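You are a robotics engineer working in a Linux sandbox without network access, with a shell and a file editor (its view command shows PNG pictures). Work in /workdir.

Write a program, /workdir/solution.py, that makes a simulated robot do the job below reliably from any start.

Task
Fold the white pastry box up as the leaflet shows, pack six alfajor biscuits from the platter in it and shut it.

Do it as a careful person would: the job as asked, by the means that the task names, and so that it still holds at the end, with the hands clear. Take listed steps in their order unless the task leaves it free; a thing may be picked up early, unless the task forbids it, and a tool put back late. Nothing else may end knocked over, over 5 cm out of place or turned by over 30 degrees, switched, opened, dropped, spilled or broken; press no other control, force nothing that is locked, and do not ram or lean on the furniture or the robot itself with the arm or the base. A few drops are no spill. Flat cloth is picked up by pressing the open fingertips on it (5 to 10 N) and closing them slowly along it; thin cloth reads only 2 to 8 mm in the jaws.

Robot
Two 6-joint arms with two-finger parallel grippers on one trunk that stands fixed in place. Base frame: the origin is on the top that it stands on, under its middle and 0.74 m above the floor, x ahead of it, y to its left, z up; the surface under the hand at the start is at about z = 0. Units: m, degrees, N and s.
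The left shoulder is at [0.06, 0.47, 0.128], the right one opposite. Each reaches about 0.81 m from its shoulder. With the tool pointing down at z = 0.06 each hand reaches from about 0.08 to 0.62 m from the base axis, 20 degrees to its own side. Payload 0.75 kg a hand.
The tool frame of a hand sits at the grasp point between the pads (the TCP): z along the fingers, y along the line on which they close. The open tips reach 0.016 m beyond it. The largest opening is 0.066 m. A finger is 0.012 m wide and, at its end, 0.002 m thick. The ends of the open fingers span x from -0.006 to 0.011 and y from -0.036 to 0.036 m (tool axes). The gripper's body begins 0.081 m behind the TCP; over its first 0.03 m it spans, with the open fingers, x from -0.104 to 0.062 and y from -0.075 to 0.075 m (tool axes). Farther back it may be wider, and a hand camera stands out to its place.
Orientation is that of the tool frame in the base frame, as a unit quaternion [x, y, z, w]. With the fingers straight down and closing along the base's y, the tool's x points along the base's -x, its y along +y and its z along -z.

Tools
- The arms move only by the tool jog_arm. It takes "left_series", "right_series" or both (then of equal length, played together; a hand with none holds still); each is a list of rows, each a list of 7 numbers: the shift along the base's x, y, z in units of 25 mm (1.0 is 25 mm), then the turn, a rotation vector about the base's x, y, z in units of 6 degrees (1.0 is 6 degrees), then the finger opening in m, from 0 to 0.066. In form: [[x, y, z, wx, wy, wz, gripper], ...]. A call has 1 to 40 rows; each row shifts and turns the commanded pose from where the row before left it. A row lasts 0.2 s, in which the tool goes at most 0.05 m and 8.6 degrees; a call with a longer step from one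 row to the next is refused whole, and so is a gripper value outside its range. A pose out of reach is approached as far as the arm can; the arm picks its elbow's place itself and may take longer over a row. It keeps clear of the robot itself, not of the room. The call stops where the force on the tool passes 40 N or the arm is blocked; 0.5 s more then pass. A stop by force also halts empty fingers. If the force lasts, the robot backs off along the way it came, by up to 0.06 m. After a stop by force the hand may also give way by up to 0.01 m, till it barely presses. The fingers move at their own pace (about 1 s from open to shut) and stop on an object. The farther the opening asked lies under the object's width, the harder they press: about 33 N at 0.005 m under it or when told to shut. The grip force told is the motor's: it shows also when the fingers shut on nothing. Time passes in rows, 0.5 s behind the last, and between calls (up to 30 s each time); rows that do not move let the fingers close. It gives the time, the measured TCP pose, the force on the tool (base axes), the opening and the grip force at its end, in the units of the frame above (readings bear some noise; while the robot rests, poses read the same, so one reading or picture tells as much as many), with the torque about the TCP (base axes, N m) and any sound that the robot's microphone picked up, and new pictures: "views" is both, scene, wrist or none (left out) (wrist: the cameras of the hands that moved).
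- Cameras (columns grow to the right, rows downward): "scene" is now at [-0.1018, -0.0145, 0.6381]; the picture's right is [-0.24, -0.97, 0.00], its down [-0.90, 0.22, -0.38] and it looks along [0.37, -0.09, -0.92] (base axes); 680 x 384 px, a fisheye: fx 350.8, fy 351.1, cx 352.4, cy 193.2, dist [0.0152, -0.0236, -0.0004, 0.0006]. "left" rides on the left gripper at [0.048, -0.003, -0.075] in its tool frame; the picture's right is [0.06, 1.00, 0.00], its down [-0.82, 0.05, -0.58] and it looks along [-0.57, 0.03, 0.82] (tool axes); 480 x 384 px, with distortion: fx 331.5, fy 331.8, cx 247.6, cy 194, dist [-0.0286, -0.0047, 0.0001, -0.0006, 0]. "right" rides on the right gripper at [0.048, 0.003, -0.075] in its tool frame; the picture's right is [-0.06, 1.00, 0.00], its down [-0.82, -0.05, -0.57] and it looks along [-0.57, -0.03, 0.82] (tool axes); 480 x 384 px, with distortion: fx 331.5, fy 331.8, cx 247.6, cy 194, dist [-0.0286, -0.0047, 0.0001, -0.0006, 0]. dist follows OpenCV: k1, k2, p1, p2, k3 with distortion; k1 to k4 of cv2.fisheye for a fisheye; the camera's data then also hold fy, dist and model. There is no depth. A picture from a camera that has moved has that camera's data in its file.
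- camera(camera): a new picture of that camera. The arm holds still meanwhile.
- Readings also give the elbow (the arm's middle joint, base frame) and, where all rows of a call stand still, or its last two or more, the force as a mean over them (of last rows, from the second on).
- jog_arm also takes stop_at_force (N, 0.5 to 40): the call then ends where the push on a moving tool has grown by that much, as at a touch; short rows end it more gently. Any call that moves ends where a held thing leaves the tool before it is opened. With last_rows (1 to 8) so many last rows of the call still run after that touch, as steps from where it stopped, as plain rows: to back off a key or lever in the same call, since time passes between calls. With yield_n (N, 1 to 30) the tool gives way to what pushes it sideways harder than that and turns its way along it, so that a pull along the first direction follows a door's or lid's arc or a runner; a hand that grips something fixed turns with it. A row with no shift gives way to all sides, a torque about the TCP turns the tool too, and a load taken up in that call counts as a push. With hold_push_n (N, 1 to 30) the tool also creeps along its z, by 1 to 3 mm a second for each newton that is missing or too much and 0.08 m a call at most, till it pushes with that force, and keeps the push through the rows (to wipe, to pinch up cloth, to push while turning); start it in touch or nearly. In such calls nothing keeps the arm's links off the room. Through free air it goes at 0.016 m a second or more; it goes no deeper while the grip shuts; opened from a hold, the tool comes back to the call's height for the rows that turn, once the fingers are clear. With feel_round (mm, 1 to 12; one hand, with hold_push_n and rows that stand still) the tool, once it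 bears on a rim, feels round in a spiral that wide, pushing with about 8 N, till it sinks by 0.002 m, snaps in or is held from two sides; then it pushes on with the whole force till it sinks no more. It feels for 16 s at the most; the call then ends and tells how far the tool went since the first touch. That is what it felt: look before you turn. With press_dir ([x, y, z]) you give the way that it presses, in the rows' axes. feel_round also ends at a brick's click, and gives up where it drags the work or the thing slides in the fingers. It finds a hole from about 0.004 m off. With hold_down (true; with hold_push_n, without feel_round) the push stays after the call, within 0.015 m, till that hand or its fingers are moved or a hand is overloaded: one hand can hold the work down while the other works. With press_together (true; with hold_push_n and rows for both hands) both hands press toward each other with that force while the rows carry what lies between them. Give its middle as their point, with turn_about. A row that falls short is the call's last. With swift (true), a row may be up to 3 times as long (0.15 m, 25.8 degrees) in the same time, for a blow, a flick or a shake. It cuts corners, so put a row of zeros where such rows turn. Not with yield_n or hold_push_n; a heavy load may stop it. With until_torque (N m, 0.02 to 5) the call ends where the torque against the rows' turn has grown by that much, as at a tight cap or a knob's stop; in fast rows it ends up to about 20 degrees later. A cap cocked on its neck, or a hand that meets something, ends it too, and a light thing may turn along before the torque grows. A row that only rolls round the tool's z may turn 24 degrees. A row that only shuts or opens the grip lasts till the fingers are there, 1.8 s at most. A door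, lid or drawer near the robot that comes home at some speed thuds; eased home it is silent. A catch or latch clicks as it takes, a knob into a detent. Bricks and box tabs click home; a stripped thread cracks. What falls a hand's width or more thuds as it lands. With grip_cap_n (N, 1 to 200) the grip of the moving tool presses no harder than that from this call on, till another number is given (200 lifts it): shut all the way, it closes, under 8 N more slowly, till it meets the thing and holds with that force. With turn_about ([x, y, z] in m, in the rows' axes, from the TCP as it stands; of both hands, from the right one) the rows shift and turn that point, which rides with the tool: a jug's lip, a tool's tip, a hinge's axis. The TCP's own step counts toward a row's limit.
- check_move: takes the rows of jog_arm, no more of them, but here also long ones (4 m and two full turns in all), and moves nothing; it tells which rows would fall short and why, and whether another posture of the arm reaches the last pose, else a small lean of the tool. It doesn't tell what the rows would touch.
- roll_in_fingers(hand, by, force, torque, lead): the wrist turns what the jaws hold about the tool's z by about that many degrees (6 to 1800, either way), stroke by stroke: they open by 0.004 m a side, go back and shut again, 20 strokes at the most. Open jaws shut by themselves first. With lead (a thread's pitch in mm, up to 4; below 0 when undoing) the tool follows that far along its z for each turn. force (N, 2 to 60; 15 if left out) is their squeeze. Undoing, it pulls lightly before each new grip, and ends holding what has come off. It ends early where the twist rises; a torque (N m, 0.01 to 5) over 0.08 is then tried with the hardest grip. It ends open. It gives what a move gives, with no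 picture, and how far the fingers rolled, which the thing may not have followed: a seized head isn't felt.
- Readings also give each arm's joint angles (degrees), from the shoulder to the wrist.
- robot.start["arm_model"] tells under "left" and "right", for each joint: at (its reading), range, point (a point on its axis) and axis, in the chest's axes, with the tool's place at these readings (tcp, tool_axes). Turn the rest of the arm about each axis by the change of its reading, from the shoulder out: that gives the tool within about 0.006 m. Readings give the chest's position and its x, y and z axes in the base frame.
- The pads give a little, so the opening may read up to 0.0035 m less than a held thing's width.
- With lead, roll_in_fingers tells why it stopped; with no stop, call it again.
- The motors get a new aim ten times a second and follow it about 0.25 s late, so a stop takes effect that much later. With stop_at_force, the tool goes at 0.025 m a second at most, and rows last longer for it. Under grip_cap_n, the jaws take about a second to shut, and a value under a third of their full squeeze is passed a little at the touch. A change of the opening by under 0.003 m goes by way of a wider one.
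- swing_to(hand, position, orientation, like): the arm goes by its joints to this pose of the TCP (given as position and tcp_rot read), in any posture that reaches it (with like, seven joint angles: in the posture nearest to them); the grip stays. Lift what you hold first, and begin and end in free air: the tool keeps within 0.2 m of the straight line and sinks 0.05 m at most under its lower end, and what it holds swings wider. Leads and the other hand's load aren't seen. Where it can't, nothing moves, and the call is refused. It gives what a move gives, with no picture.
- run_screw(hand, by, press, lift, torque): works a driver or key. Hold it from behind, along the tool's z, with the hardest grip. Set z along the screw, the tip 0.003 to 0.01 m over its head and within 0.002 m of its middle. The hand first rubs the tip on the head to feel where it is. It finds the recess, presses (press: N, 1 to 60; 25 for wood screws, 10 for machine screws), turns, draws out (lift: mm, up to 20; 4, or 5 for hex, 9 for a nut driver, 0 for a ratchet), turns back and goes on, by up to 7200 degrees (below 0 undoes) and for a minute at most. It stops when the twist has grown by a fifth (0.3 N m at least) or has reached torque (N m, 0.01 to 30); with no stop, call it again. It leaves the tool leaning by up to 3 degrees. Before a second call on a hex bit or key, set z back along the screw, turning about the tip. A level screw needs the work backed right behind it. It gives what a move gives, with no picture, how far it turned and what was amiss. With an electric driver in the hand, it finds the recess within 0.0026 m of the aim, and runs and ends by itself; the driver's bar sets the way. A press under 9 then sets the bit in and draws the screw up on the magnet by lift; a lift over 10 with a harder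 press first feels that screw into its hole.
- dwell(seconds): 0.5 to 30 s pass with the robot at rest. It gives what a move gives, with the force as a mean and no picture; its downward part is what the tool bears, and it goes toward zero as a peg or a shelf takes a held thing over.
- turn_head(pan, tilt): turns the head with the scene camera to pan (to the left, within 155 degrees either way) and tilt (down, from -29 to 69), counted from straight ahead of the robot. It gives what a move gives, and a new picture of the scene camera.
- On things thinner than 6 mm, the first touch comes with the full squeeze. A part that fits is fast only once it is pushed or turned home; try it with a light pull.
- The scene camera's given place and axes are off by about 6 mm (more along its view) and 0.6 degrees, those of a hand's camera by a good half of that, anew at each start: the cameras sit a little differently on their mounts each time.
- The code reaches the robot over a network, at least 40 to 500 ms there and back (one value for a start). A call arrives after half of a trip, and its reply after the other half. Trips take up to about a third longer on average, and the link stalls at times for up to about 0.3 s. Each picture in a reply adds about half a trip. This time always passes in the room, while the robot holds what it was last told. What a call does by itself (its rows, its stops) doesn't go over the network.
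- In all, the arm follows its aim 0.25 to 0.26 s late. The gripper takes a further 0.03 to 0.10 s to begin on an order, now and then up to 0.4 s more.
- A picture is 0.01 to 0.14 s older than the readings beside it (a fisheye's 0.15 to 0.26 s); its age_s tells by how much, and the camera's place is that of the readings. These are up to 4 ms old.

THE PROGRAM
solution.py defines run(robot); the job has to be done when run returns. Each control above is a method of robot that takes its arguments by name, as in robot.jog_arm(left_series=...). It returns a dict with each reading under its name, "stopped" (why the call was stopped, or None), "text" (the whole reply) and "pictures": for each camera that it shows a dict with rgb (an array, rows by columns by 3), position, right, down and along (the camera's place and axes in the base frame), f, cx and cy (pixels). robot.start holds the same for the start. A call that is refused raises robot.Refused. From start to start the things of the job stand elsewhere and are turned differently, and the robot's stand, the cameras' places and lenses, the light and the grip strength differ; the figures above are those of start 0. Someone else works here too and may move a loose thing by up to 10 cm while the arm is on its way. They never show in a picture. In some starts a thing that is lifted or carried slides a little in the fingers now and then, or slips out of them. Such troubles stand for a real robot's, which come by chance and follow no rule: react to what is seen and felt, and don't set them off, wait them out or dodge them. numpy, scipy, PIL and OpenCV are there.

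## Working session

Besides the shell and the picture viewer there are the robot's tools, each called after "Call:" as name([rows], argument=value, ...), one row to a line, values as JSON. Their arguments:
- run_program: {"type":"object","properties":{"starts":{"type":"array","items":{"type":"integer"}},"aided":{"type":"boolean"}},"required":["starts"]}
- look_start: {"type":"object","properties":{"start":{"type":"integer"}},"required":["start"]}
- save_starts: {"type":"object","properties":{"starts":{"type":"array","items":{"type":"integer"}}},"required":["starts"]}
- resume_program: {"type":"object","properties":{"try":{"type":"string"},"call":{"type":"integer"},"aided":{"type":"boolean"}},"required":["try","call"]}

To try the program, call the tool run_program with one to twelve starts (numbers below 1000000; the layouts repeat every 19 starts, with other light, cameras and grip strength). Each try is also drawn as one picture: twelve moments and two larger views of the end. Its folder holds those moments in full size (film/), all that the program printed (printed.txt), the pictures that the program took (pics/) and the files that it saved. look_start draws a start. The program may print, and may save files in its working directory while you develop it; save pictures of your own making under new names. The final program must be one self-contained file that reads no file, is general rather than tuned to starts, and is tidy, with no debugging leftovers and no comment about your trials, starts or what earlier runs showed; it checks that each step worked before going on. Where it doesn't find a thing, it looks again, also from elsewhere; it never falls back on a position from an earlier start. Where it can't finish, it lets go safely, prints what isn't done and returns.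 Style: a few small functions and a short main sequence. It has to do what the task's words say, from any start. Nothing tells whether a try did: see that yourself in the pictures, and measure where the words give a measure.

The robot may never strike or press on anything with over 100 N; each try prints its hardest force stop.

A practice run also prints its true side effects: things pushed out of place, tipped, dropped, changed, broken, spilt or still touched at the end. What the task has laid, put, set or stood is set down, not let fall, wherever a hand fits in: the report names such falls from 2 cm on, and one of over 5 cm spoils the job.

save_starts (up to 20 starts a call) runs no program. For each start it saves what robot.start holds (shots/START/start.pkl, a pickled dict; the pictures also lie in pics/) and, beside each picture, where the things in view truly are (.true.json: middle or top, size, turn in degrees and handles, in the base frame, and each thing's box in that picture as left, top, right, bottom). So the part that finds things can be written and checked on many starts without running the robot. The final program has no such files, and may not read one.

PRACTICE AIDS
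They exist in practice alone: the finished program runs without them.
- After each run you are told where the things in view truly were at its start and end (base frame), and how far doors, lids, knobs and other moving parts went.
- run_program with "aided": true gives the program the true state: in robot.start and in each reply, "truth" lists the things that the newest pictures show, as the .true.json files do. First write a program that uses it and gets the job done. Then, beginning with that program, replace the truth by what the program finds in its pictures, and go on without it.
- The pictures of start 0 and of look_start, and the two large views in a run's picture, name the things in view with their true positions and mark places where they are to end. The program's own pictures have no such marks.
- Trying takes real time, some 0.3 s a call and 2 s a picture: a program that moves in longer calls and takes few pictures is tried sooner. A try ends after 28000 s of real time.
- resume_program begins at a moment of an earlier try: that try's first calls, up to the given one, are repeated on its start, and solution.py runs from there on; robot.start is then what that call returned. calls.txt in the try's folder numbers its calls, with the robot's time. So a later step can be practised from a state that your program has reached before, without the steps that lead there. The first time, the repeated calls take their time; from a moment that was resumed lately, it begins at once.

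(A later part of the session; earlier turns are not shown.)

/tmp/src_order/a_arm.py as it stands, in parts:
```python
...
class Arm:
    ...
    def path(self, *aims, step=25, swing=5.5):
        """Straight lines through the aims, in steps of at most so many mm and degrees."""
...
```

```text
truly, at the end (base frame, m): white pastry box middle [0.241, -0.012, 0.002], turned -174.0 degrees; alfajor biscuit middle [0.295, -0.032, 0.012], turned 111.0 degrees; white pastry box inside top [0.241, -0.013, 0.003], turned -174.0 degrees; alfajor biscuit middle [0.189, -0.041, 0.012], turned 16.0 degrees; alfajor biscuit middle [0.292, 0.02, 0.012], turned -146.0 degrees; alfajor biscuit middle [0.185, 0.008, 0.012], turned 162.0 degrees; alfajor biscuit middle [0.242, -0.038, 0.012], turned 91.0 degrees; alfajor biscuit middle [0.239, 0.01, 0.012], turned -67.0 degrees; platter middle [0.194, 0.191, 0.006], turned 97.0 degrees; white pastry box wall top middle [0.235, 0.052, 0.052], turned to 82.2 degrees (shut 90.0, open 0.0); white pastry box front wall middle [0.235, 0.055, 0.027], turned to 89.5 degrees (shut 90.0, open 0.0); white pastry box inner wall middle [0.235, 0.048, 0.028], turned to 96.9 degrees (shut 90.0, open 0.0); white pastry box right front ear middle [0.175, 0.046, 0.027], turned to 89.6 degrees (shut 90.0, open 0.0); white pastry box left side middle [0.33, -0.003, 0.027], turned to 89.8 degrees (shut 90.0, open 0.0); white pastry box lid middle [0.242, -0.019, 0.048], turned to 95.4 degrees (shut 90.0, open 0.0); white pastry box back wall middle [0.248, -0.079, 0.027], turned to 87.7 degrees (shut 90.0, open 0.0)
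truly, parts that move: white pastry box lid flap turns from 90 (shut) to 0 (open) degrees: 0 at the start, 0 to 115.4 on the way, 84.3 at the end; white pastry box left lid wing turns from 90 (shut) to 0 (open) degrees: 0 at the start, 0 to 172 on the way, 90.4 at the end; white pastry box lid turns from 90 (shut) to 0 (open) degrees: -0 at the start, -0.3 to 95.4 on the way, 95.4 at the end; white pastry box right lid wing turns from 90 (shut) to 0 (open) degrees: 0 at the start, 0 to 172 on the way, 90.1 at the end; white pastry box left back ear turns from 90 (shut) to 0 (open) degrees: 0 at the start, -57.4 to 172 on the way, 89.4 at the end; white pastry box back wall turns from 90 (shut) to 0 (open) degrees: -0 at the start, -0.2 to 91.2 on the way, 87.7 at the end; white pastry box inner wall turns from 90 (shut) to 0 (open) degrees: -0 at the start, -0 to 109.4 on the way, 96.9 at the end; white pastry box wall top turns from 90 (shut) to 0 (open) degrees: -0 at the start, -0.2 to 98.3 on the way, 82.2 at the end
fold side: stopped in row 4 (left hand): the force on the tool passed its limit at 40 N (the readings are from after the stop); the commanded pose is now the measured one
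fill beds: the biscuit is not in the fingers
fill beds: the biscuit is not in the fingers
fill beds: the biscuit is not in the fingers
The box is folded, packed with six biscuits and shut.

start 116: the program ran to its end; ended at 966 s after 357 calls; force stops 1, the hardest at 44 N; side effects: none; picture: runs/069_start116/film.png
truly, at the start (base frame, m): white pastry box middle [0.185, -0.05, 0.002], turned 99.0 degrees; alfajor biscuit middle [0.154, 0.219, 0.017], turned -105.0 degrees; white pastry box inside top [0.184, -0.05, 0.003], turned 99.0 degrees; alfajor biscuit middle [0.304, 0.231, 0.017], turned 55.0 degrees; alfajor biscuit middle [0.16, 0.145, 0.017], turned -155.0 degrees; alfajor biscuit middle [0.235, 0.151, 0.017], turned 105.0 degrees; alfajor biscuit middle [0.31, 0.157, 0.017], turned 5.0 degrees; alfajor biscuit middle [0.229, 0.225, 0.017], turned 155.0 degrees; platter middle [0.232, 0.188, 0.006], turned 95.0 degrees; white pastry box left front ear middle [0.295, -0.147, 0.002], turned to -0.0 degrees (shut 90.0, open 0.0); white pastry box left side middle [0.204, -0.162, 0.002], turned to -0.0 degrees (shut 90.0, open 0.0)
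truly, at the end (base frame, m): white pastry box middle [0.226, -0.019, 0.002], turned -176.0 degrees; alfajor biscuit middle [0.28, -0.041, 0.012], turned 108.0 degrees; white pastry box inside top [0.226, -0.021, 0.003], turned -176.0 degrees; alfajor biscuit middle [0.178, -0.044, 0.012], turned -152.0 degrees; alfajor biscuit middle [0.279, 0.011, 0.012], turned 10.0 degrees; alfajor biscuit middle [0.173, 0.0, 0.012], turned 160.0 degrees; alfajor biscuit middle [0.231, -0.046, 0.012], turned -70.0 degrees; alfajor biscuit middle [0.226, 0.002, 0.012], turned 86.0 degrees; platter middle [0.232, 0.188, 0.006], turned 95.0 degrees; white pastry box wall top middle [0.222, 0.044, 0.052], turned to 80.8 degrees (shut 90.0, open 0.0); white pastry box front wall middle [0.221, 0.048, 0.027], turned to 89.5 degrees (shut 90.0, open 0.0); white pastry box inner wall middle [0.222, 0.041, 0.028], turned to 98.3 degrees (shut 90.0, open 0.0); white pastry box right front ear middle [0.162, 0.04, 0.027], turned to 89.6 degrees (shut 90.0, open 0.0); white pastry box back wall middle [0.231, -0.086, 0.027], turned to 89.1 degrees (shut 90.0, open 0.0); white pastry box left side middle [0.315, -0.012, 0.027], turned to 89.6 degrees (shut 90.0, open 0.0); white pastry box left lid wing middle [0.31, -0.017, 0.029], turned to 91.0 degrees (shut 90.0, open 0.0)
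truly, parts that move: white pastry box left front ear turns from 90 (shut) to 0 (open) degrees: -0 at the start, -45.7 to 167.6 on the way, 89.6 at the end; white pastry box left side turns from 90 (shut) to 0 (open) degrees: -0 at the start, -0.1 to 152 on the way, 89.6 at the end; white pastry box right front ear turns from 90 (shut) to 0 (open) degrees: -0 at the start, -66.5 to 170.4 on the way, 89.6 at the end; white pastry box right side turns from 90 (shut) to 0 (open) degrees: -0 at the start, -0 to 158.2 on the way, 89.6 at the end; white pastry box left back ear turns from 90 (shut) to 0 (open) degrees: 0 at the start, -45.6 to 172 on the way, 89.8 at the end; white pastry box inner wall turns from 90 (shut) to 0 (open) degrees: -0 at the start, -0 to 109.4 on the way, 98.3 at the end; white pastry box wall top turns from 90 (shut) to 0 (open) degrees: -0 at the start, -0.2 to 98.4 on the way, 80.8 at the end; white pastry box front wall turns from 90 (shut) to 0 (open) degrees: -0 at the start, -0 to 91 on the way, 89.5 at the end
fold wing: stopped in row 15 (right hand): the force on the tool passed its limit at 44 N (the readings are from after the stop); the commanded pose is now the measured one
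The box is folded, packed with six biscuits and shut.

start 117: the program ran to its end; ended at 868 s after 345 calls; force stops 0; side effects: none; picture: runs/069_start117/film.png
truly, at the start (base frame, m): white pastry box middle [0.153, -0.173, 0.002], turned 161.0 degrees; alfajor biscuit middle [0.109, 0.113, 0.017], turned -148.0 degrees; white pastry box inside top [0.153, -0.175, 0.003], turned 161.0 degrees; alfajor biscuit middle [0.167, 0.201, 0.017], turned 162.0 degrees; alfajor biscuit middle [0.182, 0.128, 0.017], turned 112.0 degrees; alfajor biscuit middle [0.094, 0.185, 0.017], turned -98.0 degrees; alfajor biscuit middle [0.256, 0.144, 0.017], turned 12.0 degrees; alfajor biscuit middle [0.241, 0.216, 0.017], turned 62.0 degrees; white pastry box inner wall middle [0.201, -0.033, 0.002], turned to -0.0 degrees (shut 90.0, open 0.0); white pastry box left front ear middle [0.291, -0.122, 0.002], turned to -0.0 degrees (shut 90.0, open 0.0); white pastry box wall top middle [0.192, -0.059, 0.002], turned to -0.0 degrees (shut 90.0, open 0.0); white pastry box front wall middle [0.183, -0.086, 0.002], turned to -0.0 degrees (shut 90.0, open 0.0); white pastry box left side middle [0.261, -0.21, 0.002], turned to -0.0 degrees (shut 90.0, open 0.0); platter middle [0.175, 0.164, 0.006], turned 102.0 degrees; white pastry box right front ear middle [0.075, -0.049, 0.002], turned to -0.0 degrees (shut 90.0, open 0.0); white pastry box right side middle [0.045, -0.136, 0.002], turned to -0.0 degrees (shut 90.0, open 0.0)
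truly, at the end (base frame, m): white pastry box middle [0.227, -0.017, 0.002], turned -174.0 degrees; alfajor biscuit middle [0.282, -0.035, 0.012], turned 117.0 degrees; white pastry box inside top [0.228, -0.019, 0.003], turned -174.0 degrees; alfajor biscuit middle [0.18, -0.045, 0.012], turned 15.0 degrees; alfajor biscuit middle [0.279, 0.015, 0.012], turned -138.0 degrees; alfajor biscuit middle [0.173, 0.001, 0.012], turned 167.0 degrees; alfajor biscuit middle [0.233, -0.045, 0.012], turned 97.0 degrees; alfajor biscuit middle [0.228, 0.003, 0.012], turned -67.0 degrees; platter middle [0.175, 0.164, 0.006], turned 102.0 degrees; white pastry box wall top middle [0.22, 0.046, 0.052], turned to 80.7 degrees (shut 90.0, open 0.0); white pastry box front wall middle [0.22, 0.05, 0.027], turned to 89.5 degrees (shut 90.0, open 0.0); white pastry box inner wall middle [0.221, 0.042, 0.028], turned to 98.3 degrees (shut 90.0, open 0.0); white pastry box back wall middle [0.235, -0.083, 0.027], turned to 89.6 degrees (shut 90.0, open 0.0); white pastry box left back ear middle [0.295, -0.073, 0.027], turned to 89.6 degrees (shut 90.0, open 0.0); white pastry box left side middle [0.316, -0.007, 0.027], turned to 89.6 degrees (shut 90.0, open 0.0); white pastry box right back ear middle [0.174, -0.087, 0.027], turned to 89.6 degrees (shut 90.0, open 0.0)
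truly, parts that move: white pastry box inner wall turns from 90 (shut) to 0 (open) degrees: -0 at the start, -0 to 109.6 on the way, 98.3 at the end; white pastry box left front ear turns from 90 (shut) to 0 (open) degrees: -0 at the start, -51.4 to 167 on the way, 85.4 at the end; white pastry box wall top turns from 90 (shut) to 0 (open) degrees: -0 at the start, -0.1 to 98.2 on the way, 80.7 at the end; white pastry box front wall turns from 90 (shut) to 0 (open) degrees: -0 at the start, -0.1 to 91.2 on the way, 89.5 at the end; white pastry box left side turns from 90 (shut) to 0 (open) degrees: -0 at the start, -0 to 153.7 on the way, 89.6 at the end; white pastry box right front ear turns from 90 (shut) to 0 (open) degrees: -0 at the start, -63.5 to 168.3 on the way, 89.6 at the end; white pastry box right side turns from 90 (shut) to 0 (open) degrees: -0 at the start, -0 to 157.1 on the way, 89.6 at the end; white pastry box left lid wing turns from 90 (shut) to 0 (open) degrees: 0 at the start, 0 to 172 on the way, 90.9 at the end
The box is folded, packed with six biscuits and shut.

start 118: the program ran to its end; ended at 970 s after 374 calls; force stops 0; side effects: none; picture: runs/069_start118/film.png
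truly, at the start (base frame, m): white pastry box middle [0.165, -0.12, 0.002], turned 79.0 degrees; alfajor biscuit middle [0.172, 0.21, 0.017], turned 141.0 degrees; white pastry box inside top [0.163, -0.119, 0.003], turned 79.0 degrees; alfajor biscuit middle [0.246, 0.198, 0.017], turned 41.0 degrees; alfajor biscuit middle [0.097, 0.221, 0.017], turned -119.0 degrees; alfajor biscuit middle [0.234, 0.125, 0.017], turned -9.0 degrees; alfajor biscuit middle [0.086, 0.148, 0.017], turned -169.0 degrees; alfajor biscuit middle [0.16, 0.136, 0.017], turned 91.0 degrees; white pastry box right front ear middle [0.277, -0.025, 0.002], turned to -0.0 degrees (shut 90.0, open 0.0); white pastry box right side middle [0.186, -0.007, 0.002], turned to -0.0 degrees (shut 90.0, open 0.0); white pastry box front wall middle [0.255, -0.137, 0.002], turned to -0.0 degrees (shut 90.0, open 0.0); white pastry box wall top middle [0.283, -0.142, 0.002], turned to -0.0 degrees (shut 90.0, open 0.0); white pastry box inner wall middle [0.31, -0.148, 0.002], turned to -0.0 degrees (shut 90.0, open 0.0); white pastry box right back ear middle [0.097, 0.01, 0.002], turned to 0.0 degrees (shut 90.0, open 0.0); platter middle [0.166, 0.173, 0.006], turned 81.0 degrees; white pastry box back wall middle [0.074, -0.102, 0.002], turned to -0.0 degrees (shut 90.0, open 0.0)
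truly, at the end (base frame, m): white pastry box middle [0.24, -0.015, 0.002], turned -175.0 degrees; alfajor biscuit middle [0.295, -0.033, 0.012], turned -4.0 degrees; white pastry box inside top [0.241, -0.017, 0.003], turned -175.0 degrees; alfajor biscuit middle [0.189, -0.044, 0.012], turned 97.0 degrees; alfajor biscuit middle [0.291, 0.015, 0.012], turned 47.0 degrees; alfajor biscuit middle [0.186, 0.004, 0.012], turned -164.0 degrees; alfajor biscuit middle [0.244, -0.04, 0.012], turned 177.0 degrees; alfajor biscuit middle [0.239, 0.011, 0.012], turned -89.0 degrees; platter middle [0.166, 0.173, 0.006], turned 81.0 degrees; white pastry box wall top middle [0.235, 0.048, 0.052], turned to 81.1 degrees (shut 90.0, open 0.0); white pastry box front wall middle [0.234, 0.052, 0.027], turned to 89.5 degrees (shut 90.0, open 0.0); white pastry box inner wall middle [0.235, 0.045, 0.028], turned to 97.9 degrees (shut 90.0, open 0.0); white pastry box left side middle [0.329, -0.007, 0.027], turned to 89.8 degrees (shut 90.0, open 0.0); white pastry box back wall middle [0.247, -0.082, 0.027], turned to 87.7 degrees (shut 90.0, open 0.0); white pastry box lid middle [0.241, -0.022, 0.048], turned to 95.4 degrees (shut 90.0, open 0.0); white pastry box left back ear middle [0.307, -0.072, 0.027], turned to 89.5 degrees (shut 90.0, open 0.0)
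truly, parts that move: white pastry box right front ear turns from 90 (shut) to 0 (open) degrees: -0 at the start, -58.5 to 169.3 on the way, 89.6 at the end; white pastry box right side turns from 90 (shut) to 0 (open) degrees: -0 at the start, -0 to 155.7 on the way, 89.8 at the end; white pastry box front wall turns from 90 (shut) to 0 (open) degrees: -0 at the start, -0.1 to 91.2 on the way, 89.5 at the end; white pastry box wall top turns from 90 (shut) to 0 (open) degrees: -0 at the start, -0.2 to 98 on the way, 81.1 at the end; white pastry box inner wall turns from 90 (shut) to 0 (open) degrees: -0 at the start, -0 to 109.1 on the way, 97.9 at the end; white pastry box right back ear turns from 90 (shut) to 0 (open) degrees: 0 at the start, -58.4 to 172 on the way, 89.4 at the end; white pastry box back wall turns from 90 (shut) to 0 (open) degrees: -0 at the start, -0.4 to 91.1 on the way, 87.7 at the end; white pastry box left front ear turns from 90 (shut) to 0 (open) degrees: -0 at the start, -51.7 to 166 on the way, 85.1 at the end
The box is folded, packed with six biscuits and shut.

start 119: the program ran to its end; ended at 924 s after 388 calls; force stops 1, the hardest at 40 N; side effects: none; picture: runs/069_start119/film.png
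truly, at the start (base frame, m): white pastry box middle [0.212, -0.137, 0.002], turned 97.0 degrees; alfajor biscuit middle [0.157, 0.129, 0.017], turned 76.0 degrees; white pastry box inside top [0.21, -0.137, 0.003], turned 97.0 degrees; alfajor biscuit middle [0.256, 0.166, 0.017], turned 26.0 degrees; alfajor biscuit middle [0.187, 0.197, 0.017], turned 126.0 degrees; alfajor biscuit middle [0.089, 0.159, 0.017], turned 176.0 degrees; alfajor biscuit middle [0.119, 0.227, 0.017], turned -134.0 degrees; alfajor biscuit middle [0.226, 0.099, 0.017], turned -24.0 degrees; white pastry box inner wall middle [0.359, -0.12, 0.002], turned to -0.0 degrees (shut 90.0, open 0.0); white pastry box wall top middle [0.331, -0.123, 0.002], turned to -0.0 degrees (shut 90.0, open 0.0); white pastry box right front ear middle [0.29, -0.013, 0.002], turned to -0.0 degrees (shut 90.0, open 0.0); white pastry box front wall middle [0.303, -0.126, 0.002], turned to -0.0 degrees (shut 90.0, open 0.0); white pastry box right side middle [0.198, -0.024, 0.002], turned to -0.0 degrees (shut 90.0, open 0.0); white pastry box left front ear middle [0.317, -0.24, 0.002], turned to -0.0 degrees (shut 90.0, open 0.0); white pastry box left side middle [0.225, -0.251, 0.002], turned to 0.0 degrees (shut 90.0, open 0.0); white pastry box right back ear middle [0.108, -0.035, 0.002], turned to 0.0 degrees (shut 90.0, open 0.0)
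truly, at the end (base frame, m): white pastry box middle [0.227, -0.038, 0.002], turned -174.0 degrees; alfajor biscuit middle [0.281, -0.058, 0.012], turned -19.0 degrees; white pastry box inside top [0.227, -0.04, 0.003], turned -174.0 degrees; alfajor biscuit middle [0.177, -0.066, 0.012], turned 81.0 degrees; alfajor biscuit middle [0.28, -0.009, 0.012], turned 32.0 degrees; alfajor biscuit middle [0.172, -0.019, 0.012], turned 131.0 degrees; alfajor biscuit middle [0.231, -0.061, 0.012], turned -150.0 degrees; alfajor biscuit middle [0.225, -0.014, 0.012], turned -105.0 degrees; platter middle [0.172, 0.163, 0.006], turned 66.0 degrees; white pastry box wall top middle [0.221, 0.025, 0.052], turned to 80.7 degrees (shut 90.0, open 0.0); white pastry box front wall middle [0.221, 0.028, 0.027], turned to 89.5 degrees (shut 90.0, open 0.0); white pastry box back wall middle [0.234, -0.105, 0.027], turned to 89.5 degrees (shut 90.0, open 0.0); white pastry box inner wall middle [0.221, 0.021, 0.028], turned to 98.5 degrees (shut 90.0, open 0.0); white pastry box lid flap middle [0.222, 0.017, 0.024], turned to 86.4 degrees (shut 90.0, open 0.0); white pastry box left back ear middle [0.294, -0.095, 0.027], turned to 89.6 degrees (shut 90.0, open 0.0); white pastry box right back ear middle [0.172, -0.107, 0.027], turned to 89.6 degrees (shut 90.0, open 0.0)
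truly, parts that move: white pastry box inner wall turns from 90 (shut) to 0 (open) degrees: -0 at the start, -0 to 110 on the way, 98.5 at the end; white pastry box wall top turns from 90 (shut) to 0 (open) degrees: -0 at the start, -0.3 to 97.9 on the way, 80.7 at the end; white pastry box right front ear turns from 90 (shut) to 0 (open) degrees: -0 at the start, -53.5 to 168.8 on the way, 89.6 at the end; white pastry box front wall turns from 90 (shut) to 0 (open) degrees: -0 at the start, -0.1 to 91.2 on the way, 89.5 at the end; white pastry box right side turns from 90 (shut) to 0 (open) degrees: -0 at the start, -0.1 to 154.3 on the way, 89.6 at the end; white pastry box left front ear turns from 90 (shut) to 0 (open) degrees: -0 at the start, -53.6 to 165.8 on the way, 83.9 at the end; white pastry box left side turns from 90 (shut) to 0 (open) degrees: 0 at the start, -0.1 to 154.4 on the way, 89.6 at the end; white pastry box right back ear turns from 90 (shut) to 0 (open) degrees: 0 at the start, -53.4 to 172 on the way, 89.6 at the end
fold flap: stopped in row 5 (left hand): the force on the tool passed its limit at 40 N (the readings are from after the stop); the commanded pose is now the measured one
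The box is folded, packed with six biscuits and shut.

start 126: the program ran to its end; ended at 912 s after 374 calls; force stops 0; side effects: none; picture: runs/069_start126/film.png
truly, at the start (base frame, m): white pastry box middle [0.25, -0.077, 0.002], turned 174.0 degrees; alfajor biscuit middle [0.224, 0.169, 0.017], turned 106.0 degrees; white pastry box inside top [0.25, -0.078, 0.003], turned 174.0 degrees; alfajor biscuit middle [0.141, 0.234, 0.017], turned -104.0 degrees; alfajor biscuit middle [0.149, 0.161, 0.017], turned -154.0 degrees; alfajor biscuit middle [0.298, 0.177, 0.017], turned 6.0 degrees; alfajor biscuit middle [0.291, 0.25, 0.017], turned 56.0 degrees; alfajor biscuit middle [0.216, 0.242, 0.017], turned 156.0 degrees; white pastry box left lid wing middle [0.334, -0.268, 0.002], turned to 0.0 degrees (shut 90.0, open 0.0); white pastry box lid flap middle [0.223, -0.336, 0.002], turned to 0.0 degrees (shut 90.0, open 0.0); white pastry box lid middle [0.232, -0.254, 0.002], turned to -0.0 degrees (shut 90.0, open 0.0); white pastry box left back ear middle [0.354, -0.179, 0.002], turned to 0.0 degrees (shut 90.0, open 0.0); platter middle [0.22, 0.206, 0.006], turned 96.0 degrees; white pastry box back wall middle [0.241, -0.168, 0.002], turned to -0.0 degrees (shut 90.0, open 0.0); white pastry box right lid wing middle [0.129, -0.246, 0.002], turned to 0.0 degrees (shut 90.0, open 0.0); white pastry box left side middle [0.364, -0.089, 0.002], turned to -0.0 degrees (shut 90.0, open 0.0)
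truly, at the end (base frame, m): white pastry box middle [0.231, -0.009, 0.002], turned -175.0 degrees; alfajor biscuit middle [0.285, -0.031, 0.012], turned 109.0 degrees; white pastry box inside top [0.231, -0.011, 0.003], turned -175.0 degrees; alfajor biscuit middle [0.181, -0.039, 0.012], turned -149.0 degrees; alfajor biscuit middle [0.28, 0.02, 0.012], turned 13.0 degrees; alfajor biscuit middle [0.176, 0.011, 0.012], turned 158.0 degrees; alfajor biscuit middle [0.235, -0.037, 0.012], turned -69.0 degrees; alfajor biscuit middle [0.23, 0.013, 0.012], turned 86.0 degrees; platter middle [0.22, 0.206, 0.006], turned 96.0 degrees; white pastry box wall top middle [0.225, 0.054, 0.052], turned to 80.8 degrees (shut 90.0, open 0.0); white pastry box front wall middle [0.225, 0.057, 0.027], turned to 89.5 degrees (shut 90.0, open 0.0); white pastry box inner wall middle [0.225, 0.05, 0.028], turned to 98.3 degrees (shut 90.0, open 0.0); white pastry box left side middle [0.319, -0.002, 0.027], turned to 89.6 degrees (shut 90.0, open 0.0); white pastry box lid middle [0.231, -0.015, 0.048], turned to 93.9 degrees (shut 90.0, open 0.0); white pastry box back wall middle [0.236, -0.076, 0.027], turned to 89.2 degrees (shut 90.0, open 0.0); white pastry box left back ear middle [0.297, -0.067, 0.027], turned to 89.5 degrees (shut 90.0, open 0.0)
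truly, parts that move: white pastry box left lid wing turns from 90 (shut) to 0 (open) degrees: 0 at the start, 0 to 172 on the way, 90.6 at the end; white pastry box lid flap turns from 90 (shut) to 0 (open) degrees: 0 at the start, 0 to 112.9 on the way, 87.5 at the end; white pastry box lid turns from 90 (shut) to 0 (open) degrees: -0 at the start, -0.1 to 93.9 on the way, 93.9 at the end; white pastry box left back ear turns from 90 (shut) to 0 (open) degrees: 0 at the start, -50.8 to 172 on the way, 89.5 at the end; white pastry box back wall turns from 90 (shut) to 0 (open) degrees: -0 at the start, -0.2 to 91.1 on the way, 89.2 at the end; white pastry box right lid wing turns from 90 (shut) to 0 (open) degrees: 0 at the start, 0 to 172 on the way, 90 at the end; white pastry box left side turns from 90 (shut) to 0 (open) degrees: -0 at the start, -0 to 153.5 on the way, 89.6 at the end; white pastry box inner wall turns from 90 (shut) to 0 (open) degrees: -0 at the start, -0 to 109.5 on the way, 98.3 at the end
The box is folded, packed with six biscuits and shut.

start 127: the program ran to its end; ended at 1088 s after 383 calls; force stops 0; side effects: none; picture: runs/069_start127/film.png
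truly, at the start (base frame, m): white pastry box middle [0.158, 0.119, 0.002], turned -115.0 degrees; alfajor biscuit middle [0.219, -0.205, 0.017], turned 58.0 degrees; white pastry box inside top [0.16, 0.118, 0.003], turned -115.0 degrees; alfajor biscuit middle [0.235, -0.133, 0.017], turned 8.0 degrees; alfajor biscuit middle [0.161, -0.117, 0.017], turned -92.0 degrees; alfajor biscuit middle [0.146, -0.189, 0.017], turned -42.0 degrees; alfajor biscuit middle [0.072, -0.173, 0.017], turned -142.0 degrees; alfajor biscuit middle [0.088, -0.101, 0.017], turned 168.0 degrees; white pastry box lid middle [0.32, 0.043, 0.002], turned to -0.0 degrees (shut 90.0, open 0.0); white pastry box right lid wing middle [0.279, -0.051, 0.002], turned to 0.0 degrees (shut 90.0, open 0.0); white pastry box back wall middle [0.242, 0.08, 0.002], turned to -0.0 degrees (shut 90.0, open 0.0); white pastry box lid flap middle [0.394, 0.009, 0.002], turned to 0.0 degrees (shut 90.0, open 0.0); white pastry box right back ear middle [0.193, -0.023, 0.002], turned to 0.0 degrees (shut 90.0, open 0.0); white pastry box left lid wing middle [0.366, 0.135, 0.002], turned to 0.0 degrees (shut 90.0, open 0.0); white pastry box left back ear middle [0.29, 0.184, 0.002], turned to 0.0 degrees (shut 90.0, open 0.0); white pastry box right side middle [0.11, 0.016, 0.002], turned to -0.0 degrees (shut 90.0, open 0.0)
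truly, at the end (base frame, m): white pastry box middle [0.232, 0.026, 0.002], turned -7.0 degrees; platter middle [0.153, -0.153, 0.006], turned -102.0 degrees; white pastry box wall top middle [0.224, -0.037, 0.052], turned to 80.5 degrees (shut 90.0, open 0.0); white pastry box front wall middle [0.224, -0.04, 0.027], turned to 89.5 degrees (shut 90.0, open 0.0); white pastry box inner wall middle [0.225, -0.033, 0.028], turned to 98.6 degrees (shut 90.0, open 0.0); white pastry box lid flap middle [0.225, -0.029, 0.024], turned to 84.3 degrees (shut 90.0, open 0.0); white pastry box back wall middle [0.241, 0.093, 0.027], turned to 87.7 degrees (shut 90.0, open 0.0); white pastry box right back ear middle [0.301, 0.081, 0.027], turned to 89.5 degrees (shut 90.0, open 0.0); white pastry box left back ear middle [0.18, 0.097, 0.027], turned to 89.5 degrees (shut 90.0, open 0.0); white pastry box right side middle [0.321, 0.015, 0.027], turned to 89.8 degrees (shut 90.0, open 0.0); white pastry box right lid wing middle [0.316, 0.021, 0.029], turned to 91.6 degrees (shut 90.0, open 0.0); white pastry box lid middle [0.233, 0.033, 0.048], turned to 95.4 degrees (shut 90.0, open 0.0); white pastry box left side middle [0.144, 0.037, 0.027], turned to 89.8 degrees (shut 90.0, open 0.0); white pastry box left lid wing middle [0.149, 0.042, 0.029], turned to 91.1 degrees (shut 90.0, open 0.0); pastry box leaflet middle [0.554, 0.066, 0.133], turned -76.0 degrees
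truly, parts that move: white pastry box lid turns from 90 (shut) to 0 (open) degrees: -0 at the start, -0.2 to 95.5 on the way, 95.4 at the end; white pastry box right lid wing turns from 90 (shut) to 0 (open) degrees: 0 at the start, 0 to 172 on the way, 91.6 at the end; white pastry box back wall turns from 90 (shut) to 0 (open) degrees: -0 at the start, -0.4 to 91.1 on the way, 87.7 at the end; white pastry box lid flap turns from 90 (shut) to 0 (open) degrees: 0 at the start, 0 to 111.8 on the way, 84.3 at the end; white pastry box right back ear turns from 90 (shut) to 0 (open) degrees: 0 at the start, -52.8 to 170.8 on the way, 89.5 at the end; white pastry box left lid wing turns from 90 (shut) to 0 (open) degrees: 0 at the start, 0 to 172 on the way, 91.1 at the end; white pastry box left back ear turns from 90 (shut) to 0 (open) degrees: 0 at the start, -54.9 to 172 on the way, 89.5 at the end; white pastry box right side turns from 90 (shut) to 0 (open) degrees: -0 at the start, -0.1 to 154.1 on the way, 89.8 at the end
fill beds: the biscuit is not in the fingers
The box is folded, packed with six biscuits and shut.
```

```bash
cd /workdir; md5sum solution.py; wc -l solution.py; ls runs | tail -15; ls runs/069_start113 runs/069_start113/pics | tail -40; ls runs/069_start113/film
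```

```text
3a6f28dc632eff3eb39416fc75a8338c  solution.py
1520 solution.py
066_start109
067_start28
068_start28
069_start110
069_start111
069_start112
069_start113
069_start114
069_start115
069_start116
069_start117
069_start118
069_start119
069_start126
069_start127
253_scene.json
253_scene.png
270_scene.json
270_scene.png
288_scene.json
288_scene.png
290_scene.json
290_scene.png
297_scene.json
297_scene.png
314_scene.json
314_scene.png
316_scene.json
316_scene.png
324_scene.json
324_scene.png
326_right.json
326_right.png
328_right.json
328_right.png
335_right.json
335_right.png
343_right.json
343_right.png
350_right.json
350_right.png
357_right.json
357_right.png
365_right.json
365_right.png
373_scene.json
373_scene.png
375_scene.json
375_scene.png
377_right.json
377_right.png
407_scene.json
407_scene.png
413_scene.json
413_scene.png
00_0s.png
01_56s.png
02_94s.png
03_197s.png
04_280s.png
05_422s.png
06_499s.png
07_613s.png
08_692s.png
09_865s.png
10_938s.png
11_968s.png
```

```bash
cd /workdir; cat > /tmp/sheet.py <<'E'
import glob, os
from PIL import Image, ImageDraw
runs = sorted(glob.glob('runs/069_start*'))
W,H=480,300
for part,name in ((runs[:6],'view/final_a.png'),(runs[6:],'view/final_b.png')):
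    sheet=Image.new('RGB',(W*4,H*3))
    for i,r in enumerate(part):
        ps=sorted(glob.glob(r+'/pics/*.png'))
        hand=[p for p in ps if 'scene' not in os.path.basename(p)][-1]
        sc=[p for p in ps if 'scene' in os.path.basename(p)][-1]
        for j,p in enumerate((hand,sc)):
            im=Image.open(p).convert('RGB'); im.thumbnail((W,H))
            ImageDraw.Draw(im).text((4,4),r[5:]+' '+os.path.basename(p),fill=(255,0,0))
            sheet.paste(im,((i%2*2+j)*W,(i//2)*H))
    sheet.save(name)
E
python3 /tmp/sheet.py; for r in runs/069_start113 runs/069_start127; do echo $r; ls $r; ls $r/pics/*.png | tail -14; cat $r/printed.txt | tail; done
```

```text
runs/069_start113
calls.txt
film
film.png
pics
printed.txt
solution.py
runs/069_start113/pics/316_scene.png
runs/069_start113/pics/324_scene.png
runs/069_start113/pics/326_right.png
runs/069_start113/pics/328_right.png
runs/069_start113/pics/335_right.png
runs/069_start113/pics/343_right.png
runs/069_start113/pics/350_right.png
runs/069_start113/pics/357_right.png
runs/069_start113/pics/365_right.png
runs/069_start113/pics/373_scene.png
runs/069_start113/pics/375_scene.png
runs/069_start113/pics/377_right.png
runs/069_start113/pics/407_scene.png
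runs/069_start113/pics/413_scene.png
The box is folded, packed with six biscuits and shut.
runs/069_start127
calls.txt
film
film.png
pics
printed.txt
solution.py
runs/069_start127/pics/332_right.png
runs/069_start127/pics/339_right.png
runs/069_start127/pics/347_right.png
runs/069_start127/pics/354_right.png
runs/069_start127/pics/356_right.png
runs/069_start127/pics/363_right.png
runs/069_start127/pics/372_scene.png
runs/069_start127/pics/374_right.png
runs/069_start127/pics/376_right.png
runs/069_start127/pics/383_right.png
runs/069_start127/pics/391_scene.png
runs/069_start127/pics/393_right.png
runs/069_start127/pics/423_scene.png
runs/069_start127/pics/429_scene.png
fill beds: the biscuit is not in the fingers
The box is folded, packed with six biscuits and shut.
```

View /workdir/view/final_a.png

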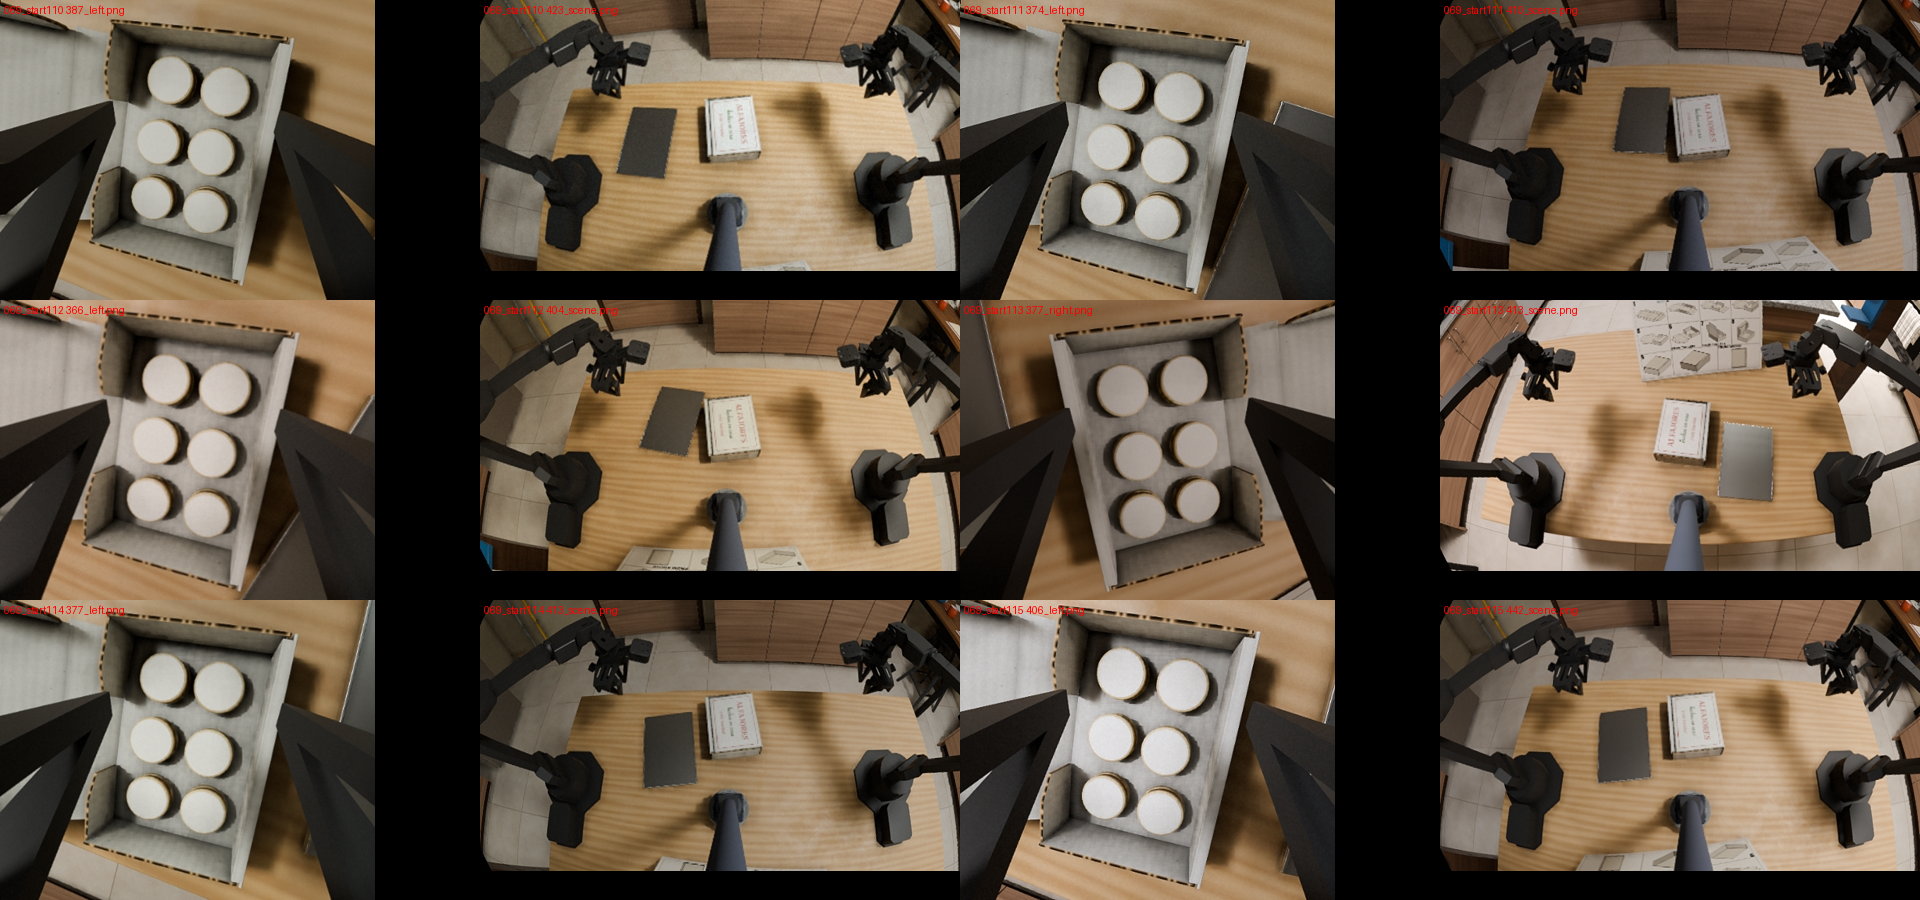

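View /workdir/view/final_b.png

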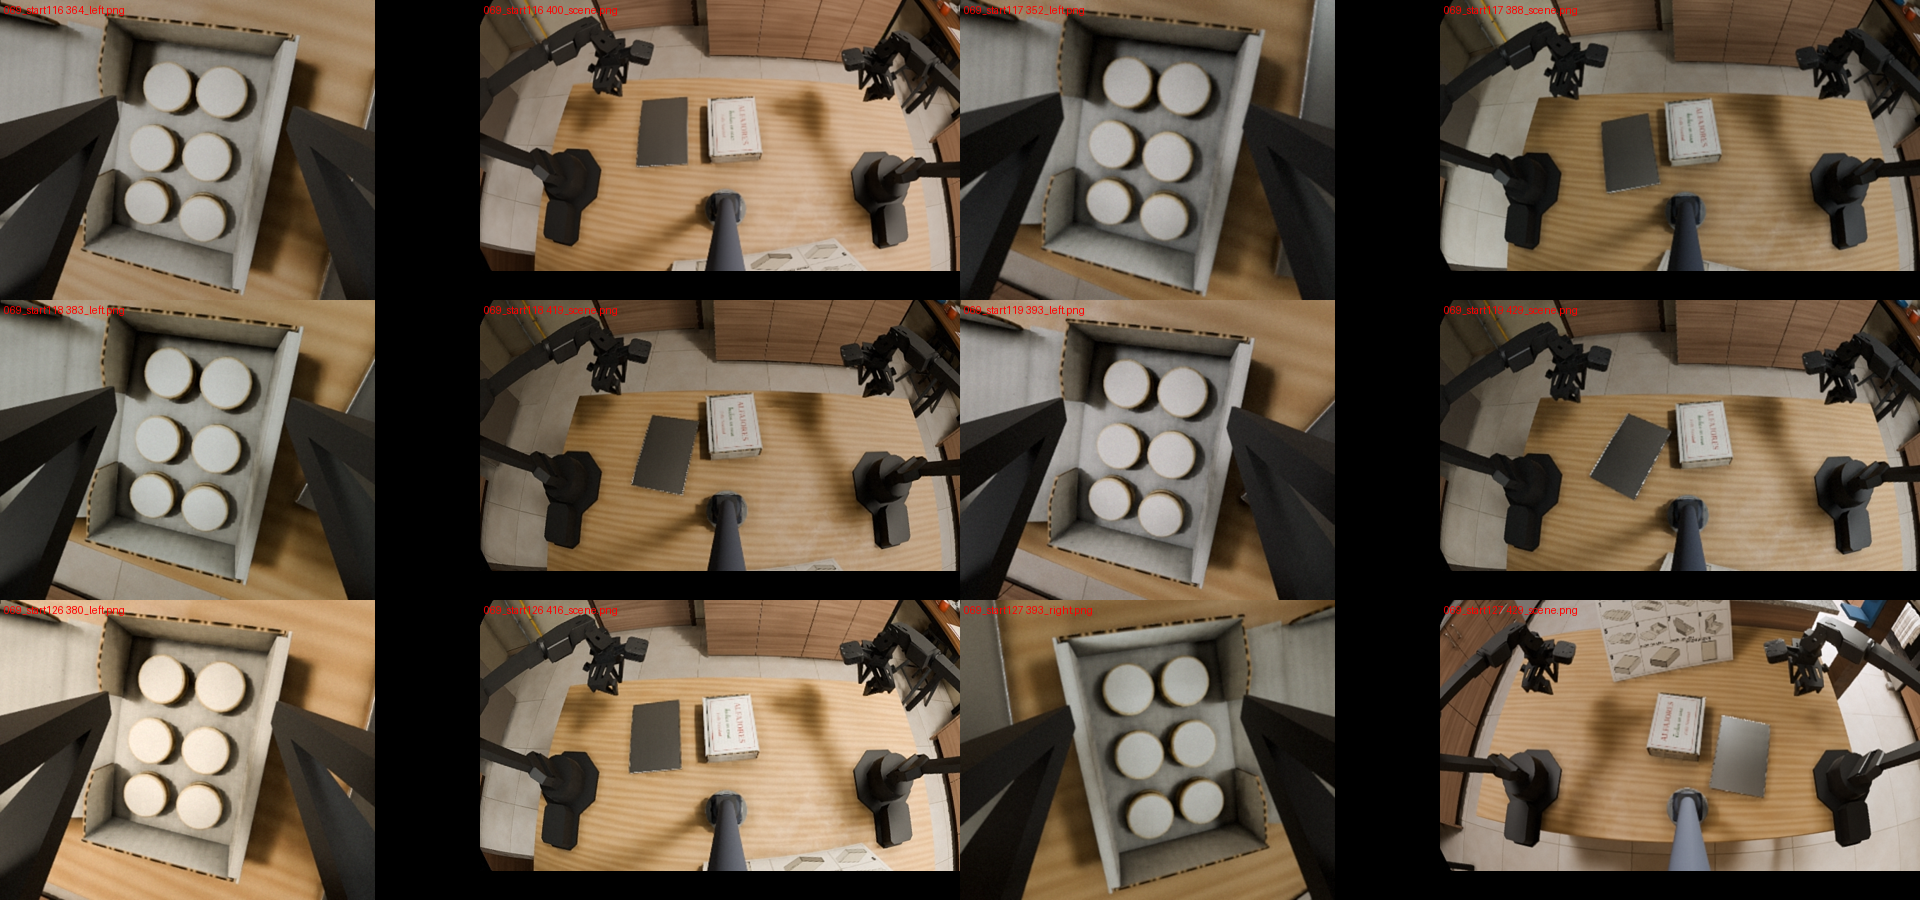

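```bash
cd /workdir; grep -n "not in the fingers" solution.py; n=$(grep -n "not in the fingers" solution.py | head -1 | cut -d: -f1); sed -n "$((n-45)),$((n+70))p" solution.py; for s in 114 115 127; do echo == $s; cat runs/069_start$s/printed.txt; cmp runs/069_start$s/solution.py solution.py; done; sed -n 325,385p runs/069_start114/calls.txt | cut -c1-220
```

```text
1355:        raise Trouble('the biscuit is not in the fingers')
    """The places (x, y) in the box of the biscuits that the front hand's camera sees in it."""
    box = rig.box
    view = look_down(rig, box.at(0, 0, 20), 220)
    seen = find_biscuits(view, box.at(0, 0, CARD + BISCUIT), half=115, cell=1)
    places = ((seen[:, :3] - box.at(0, 0, 0)) @ box.axes)[:, :2]
    return places[(abs(places) < [74, 55]).all(1) & (seen[:, 3] > .45)]


def loose_biscuits(rig, view):
    """The tops of the biscuits outside the box, the nearest first."""
    seen = find_biscuits(view)
    seen = seen[np.isinf(rig.box.first_hit(view.camera()[0], seen[:, :3])) & (seen[:, 3] > .5), :3]
    return seen[np.argsort(size(seen - rig.box.at(0, 0, 0)))]


def free_beds(inside):
    return [bed for bed in BEDS if (size(inside - bed[:2]) > 40).all()]


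def carrying(box, yaw=0, about_x=0, about_y=0):
    """The axes of the tool that holds a biscuit, turned and tilted by so many degrees."""
    return turn(box.axes @ np.radians([about_x, about_y, 0])) @ yawed(yaw) @ box.tool((0, 1), 12, (1, 0), (0, 1))


def locate(rig, top, axes):
    """Looks closely at a biscuit on the platter or on the table. Gives the place for the fingertips, if any."""
    rig.over(rig.front, np.array([*top[:2], 46]), axes, 66, height=66)
    view = rig.view(rig.front)
    seen = np.vstack([find_biscuits(view, [*top[:2], base + BISCUIT], half=45, cell=.75) + [0, 0, 0, base / 150]
                      for base in (PLATTER, 0)])
    seen = seen[(size(seen[:, :2] - top[:2]) < 25) & (seen[:, 3] > .4)]
    return seen[seen[:, 3].argmax(), :3] - 12 * UP if len(seen) else None


def pick(rig, place, opening):
    """Closes the fingers gently on the biscuit below them."""
    arm = rig.front
    rig.go(arm, Aim(place + 22 * UP, opening=opening, rows=2), Aim(place, rows=3), free=True)
    for _ in range(3):
        if arm.width > 42:
            rig.go(arm, Aim(opening=0), Aim(rows=4), grip_cap_n=3.5)


def check_held(arm):
    if not 35 < arm.width < 46:
        raise Trouble('the biscuit is not in the fingers')


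def set_down(rig, place, axes):
    """Carries the held biscuit to where the fingertips are at this place and lets go of it."""
    arm = rig.front
    check_held(arm)
    rig.over(arm, place + 22 * UP, axes, 0, height=66)
    check_held(arm)
    rig.go(arm, Aim(place, rows=4), free=True)
    rig.go(arm, Aim(opening=46), Aim(), Aim(place - 22 * axes[:, 2], rows=2), Aim(place - 56 * axes[:, 2]))


def lay_in(rig, bed):
    set_down(rig, rig.box.at(*bed[:2], 9.5 + .3 * size(bed[3:])), carrying(rig.box, *bed[2:]))


def fill_beds(rig, inside):
    """Moves loose biscuits to the beds that are free; one that can't be laid there goes back."""
    axes, tops = carrying(Box(FIRST_PLACE)), loose_biscuits(rig, rig.scene)
    for spot in rig.box.at(0, -130, 0), rig.box.at(0, -250, 0):
        if not len(tops):
            tops = loose_biscuits(rig, look_down(rig, spot, 300))
    sightings = (locate(rig, top, axes) for top in tops)
    for bed, place in zip(free_beds(inside), (place for place in sightings if place is not None)):
        pick(rig, place, 58)
        try:
            lay_in(rig, bed)
        except Trouble:
            set_down(rig, place, axes)
            raise


def move_stray(rig, stray, others):
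    """Moves a biscuit that lies astray in the box to the nearest free bed."""
    def room(axes):
        tips, shanks = (FINGER_CORNERS @ axes.T @ box.axes)[..., :2] + stray
        return min(([87, 58] - abs(shanks)).min(), size(tips[:, None] - others).min(initial=99) - 20)
    box, place = rig.box, rig.box.at(*stray, CARD + 6)
    axes = max((carrying(box, yaw, tilt) for yaw in range(-90, 91, 15) for tilt in (0, -12)), key=room)
    rig.over(rig.front, place - 60 * axes[:, 2], axes, 52)
    pick(rig, place, 52)
    lay_in(rig, min(free_beds(others) or BEDS, key=lambda bed: size(stray - bed[:2])))


def pack(rig):
    """Packs biscuits, with a gentle grip, till the hand's camera shows six of them in their beds."""
    for round_ in range(10):
        inside = packed(rig)
        astray = size(inside[:, None] - BEDS[:, :2]).min(1)
        if (astray > 9).any() and round_ < 6:
            rig.attempt(move_stray, inside[astray.argmax()], np.delete(inside, astray.argmax(), 0))
        elif len(inside) < len(BEDS):
            rig.attempt(fill_beds, inside)
        else:
            rig.go(rig.front, Aim(), grip_cap_n=200)
            return
    raise Trouble(f'only {len(inside)} biscuits are in the box')


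# ---------------------------------------------------------------- the job

# Where the box is worked on (x, y, yaw), so that both hands have room.
TRAY_PLACE, WING_PLACE, LID_PLACE = np.array([[243, -130, 180.], [185, -22, 180], [235, -22, 187]])
SHUT_WAYS = [{'back wall': wall, 'lid': lid} for wall in range(30, 91, 4)      # sprung open, or with the flap in
             for lid in range(-24 if wall < 70 else 72, wall + 8, 3)]


def sweep(name):
    """The ways that one panel may stand."""
    lowest = {'ear': -45, 'side': 57}.get(name.split()[-1], 0)
== 114
fill beds: the biscuit is not in the fingers
The box is folded, packed with six biscuits and shut.
== 115
fold side: stopped in row 4 (left hand): the force on the tool passed its limit at 40 N (the readings are from after the stop); the commanded pose is now the measured one
fill beds: the biscuit is not in the fingers
fill beds: the biscuit is not in the fingers
fill beds: the biscuit is not in the fingers
The box is folded, packed with six biscuits and shut.
== 127
fill beds: the biscuit is not in the fingers
The box is folded, packed with six biscuits and shut.
325 826.5 s camera
326 828.8 s jog_arm
327 830.5 s jog_arm
328 834.6 s jog_arm
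329 836.1 s jog_arm
330 838.0 s jog_arm
331 838.9 s jog_arm
332 842.4 s jog_arm
333 842.6 s camera
334 847.7 s jog_arm
335 847.9 s camera
336 848.9 s jog_arm
337 854.2 s jog_arm
338 855.9 s jog_arm
339 860.0 s jog_arm
340 861.7 s jog_arm
341 864.2 s jog_arm
342 865.5 s jog_arm
343 867.0 s jog_arm
344 868.3 s jog_arm
345 869.4 s jog_arm
346 870.5 s jog_arm
347 871.4 s jog_arm
348 872.5 s jog_arm
349 875.2 s jog_arm
350 876.3 s jog_arm
351 877.4 s jog_arm
352 878.5 s jog_arm
353 879.6 s jog_arm
354 880.8 s jog_arm
355 881.9 s jog_arm
356 883.0 s jog_arm
357 884.3 s jog_arm
358 885.4 s jog_arm
359 886.5 s jog_arm
360 887.6 s jog_arm
361 888.9 s jog_arm
362 890.0 s jog_arm
363 894.9 s jog_arm
364 895.1 s camera
365 904.2 s jog_arm
366 906.9 s jog_arm
367 908.6 s jog_arm
368 909.5 s jog_arm
369 912.8 s jog_arm
370 913.0 s camera
```

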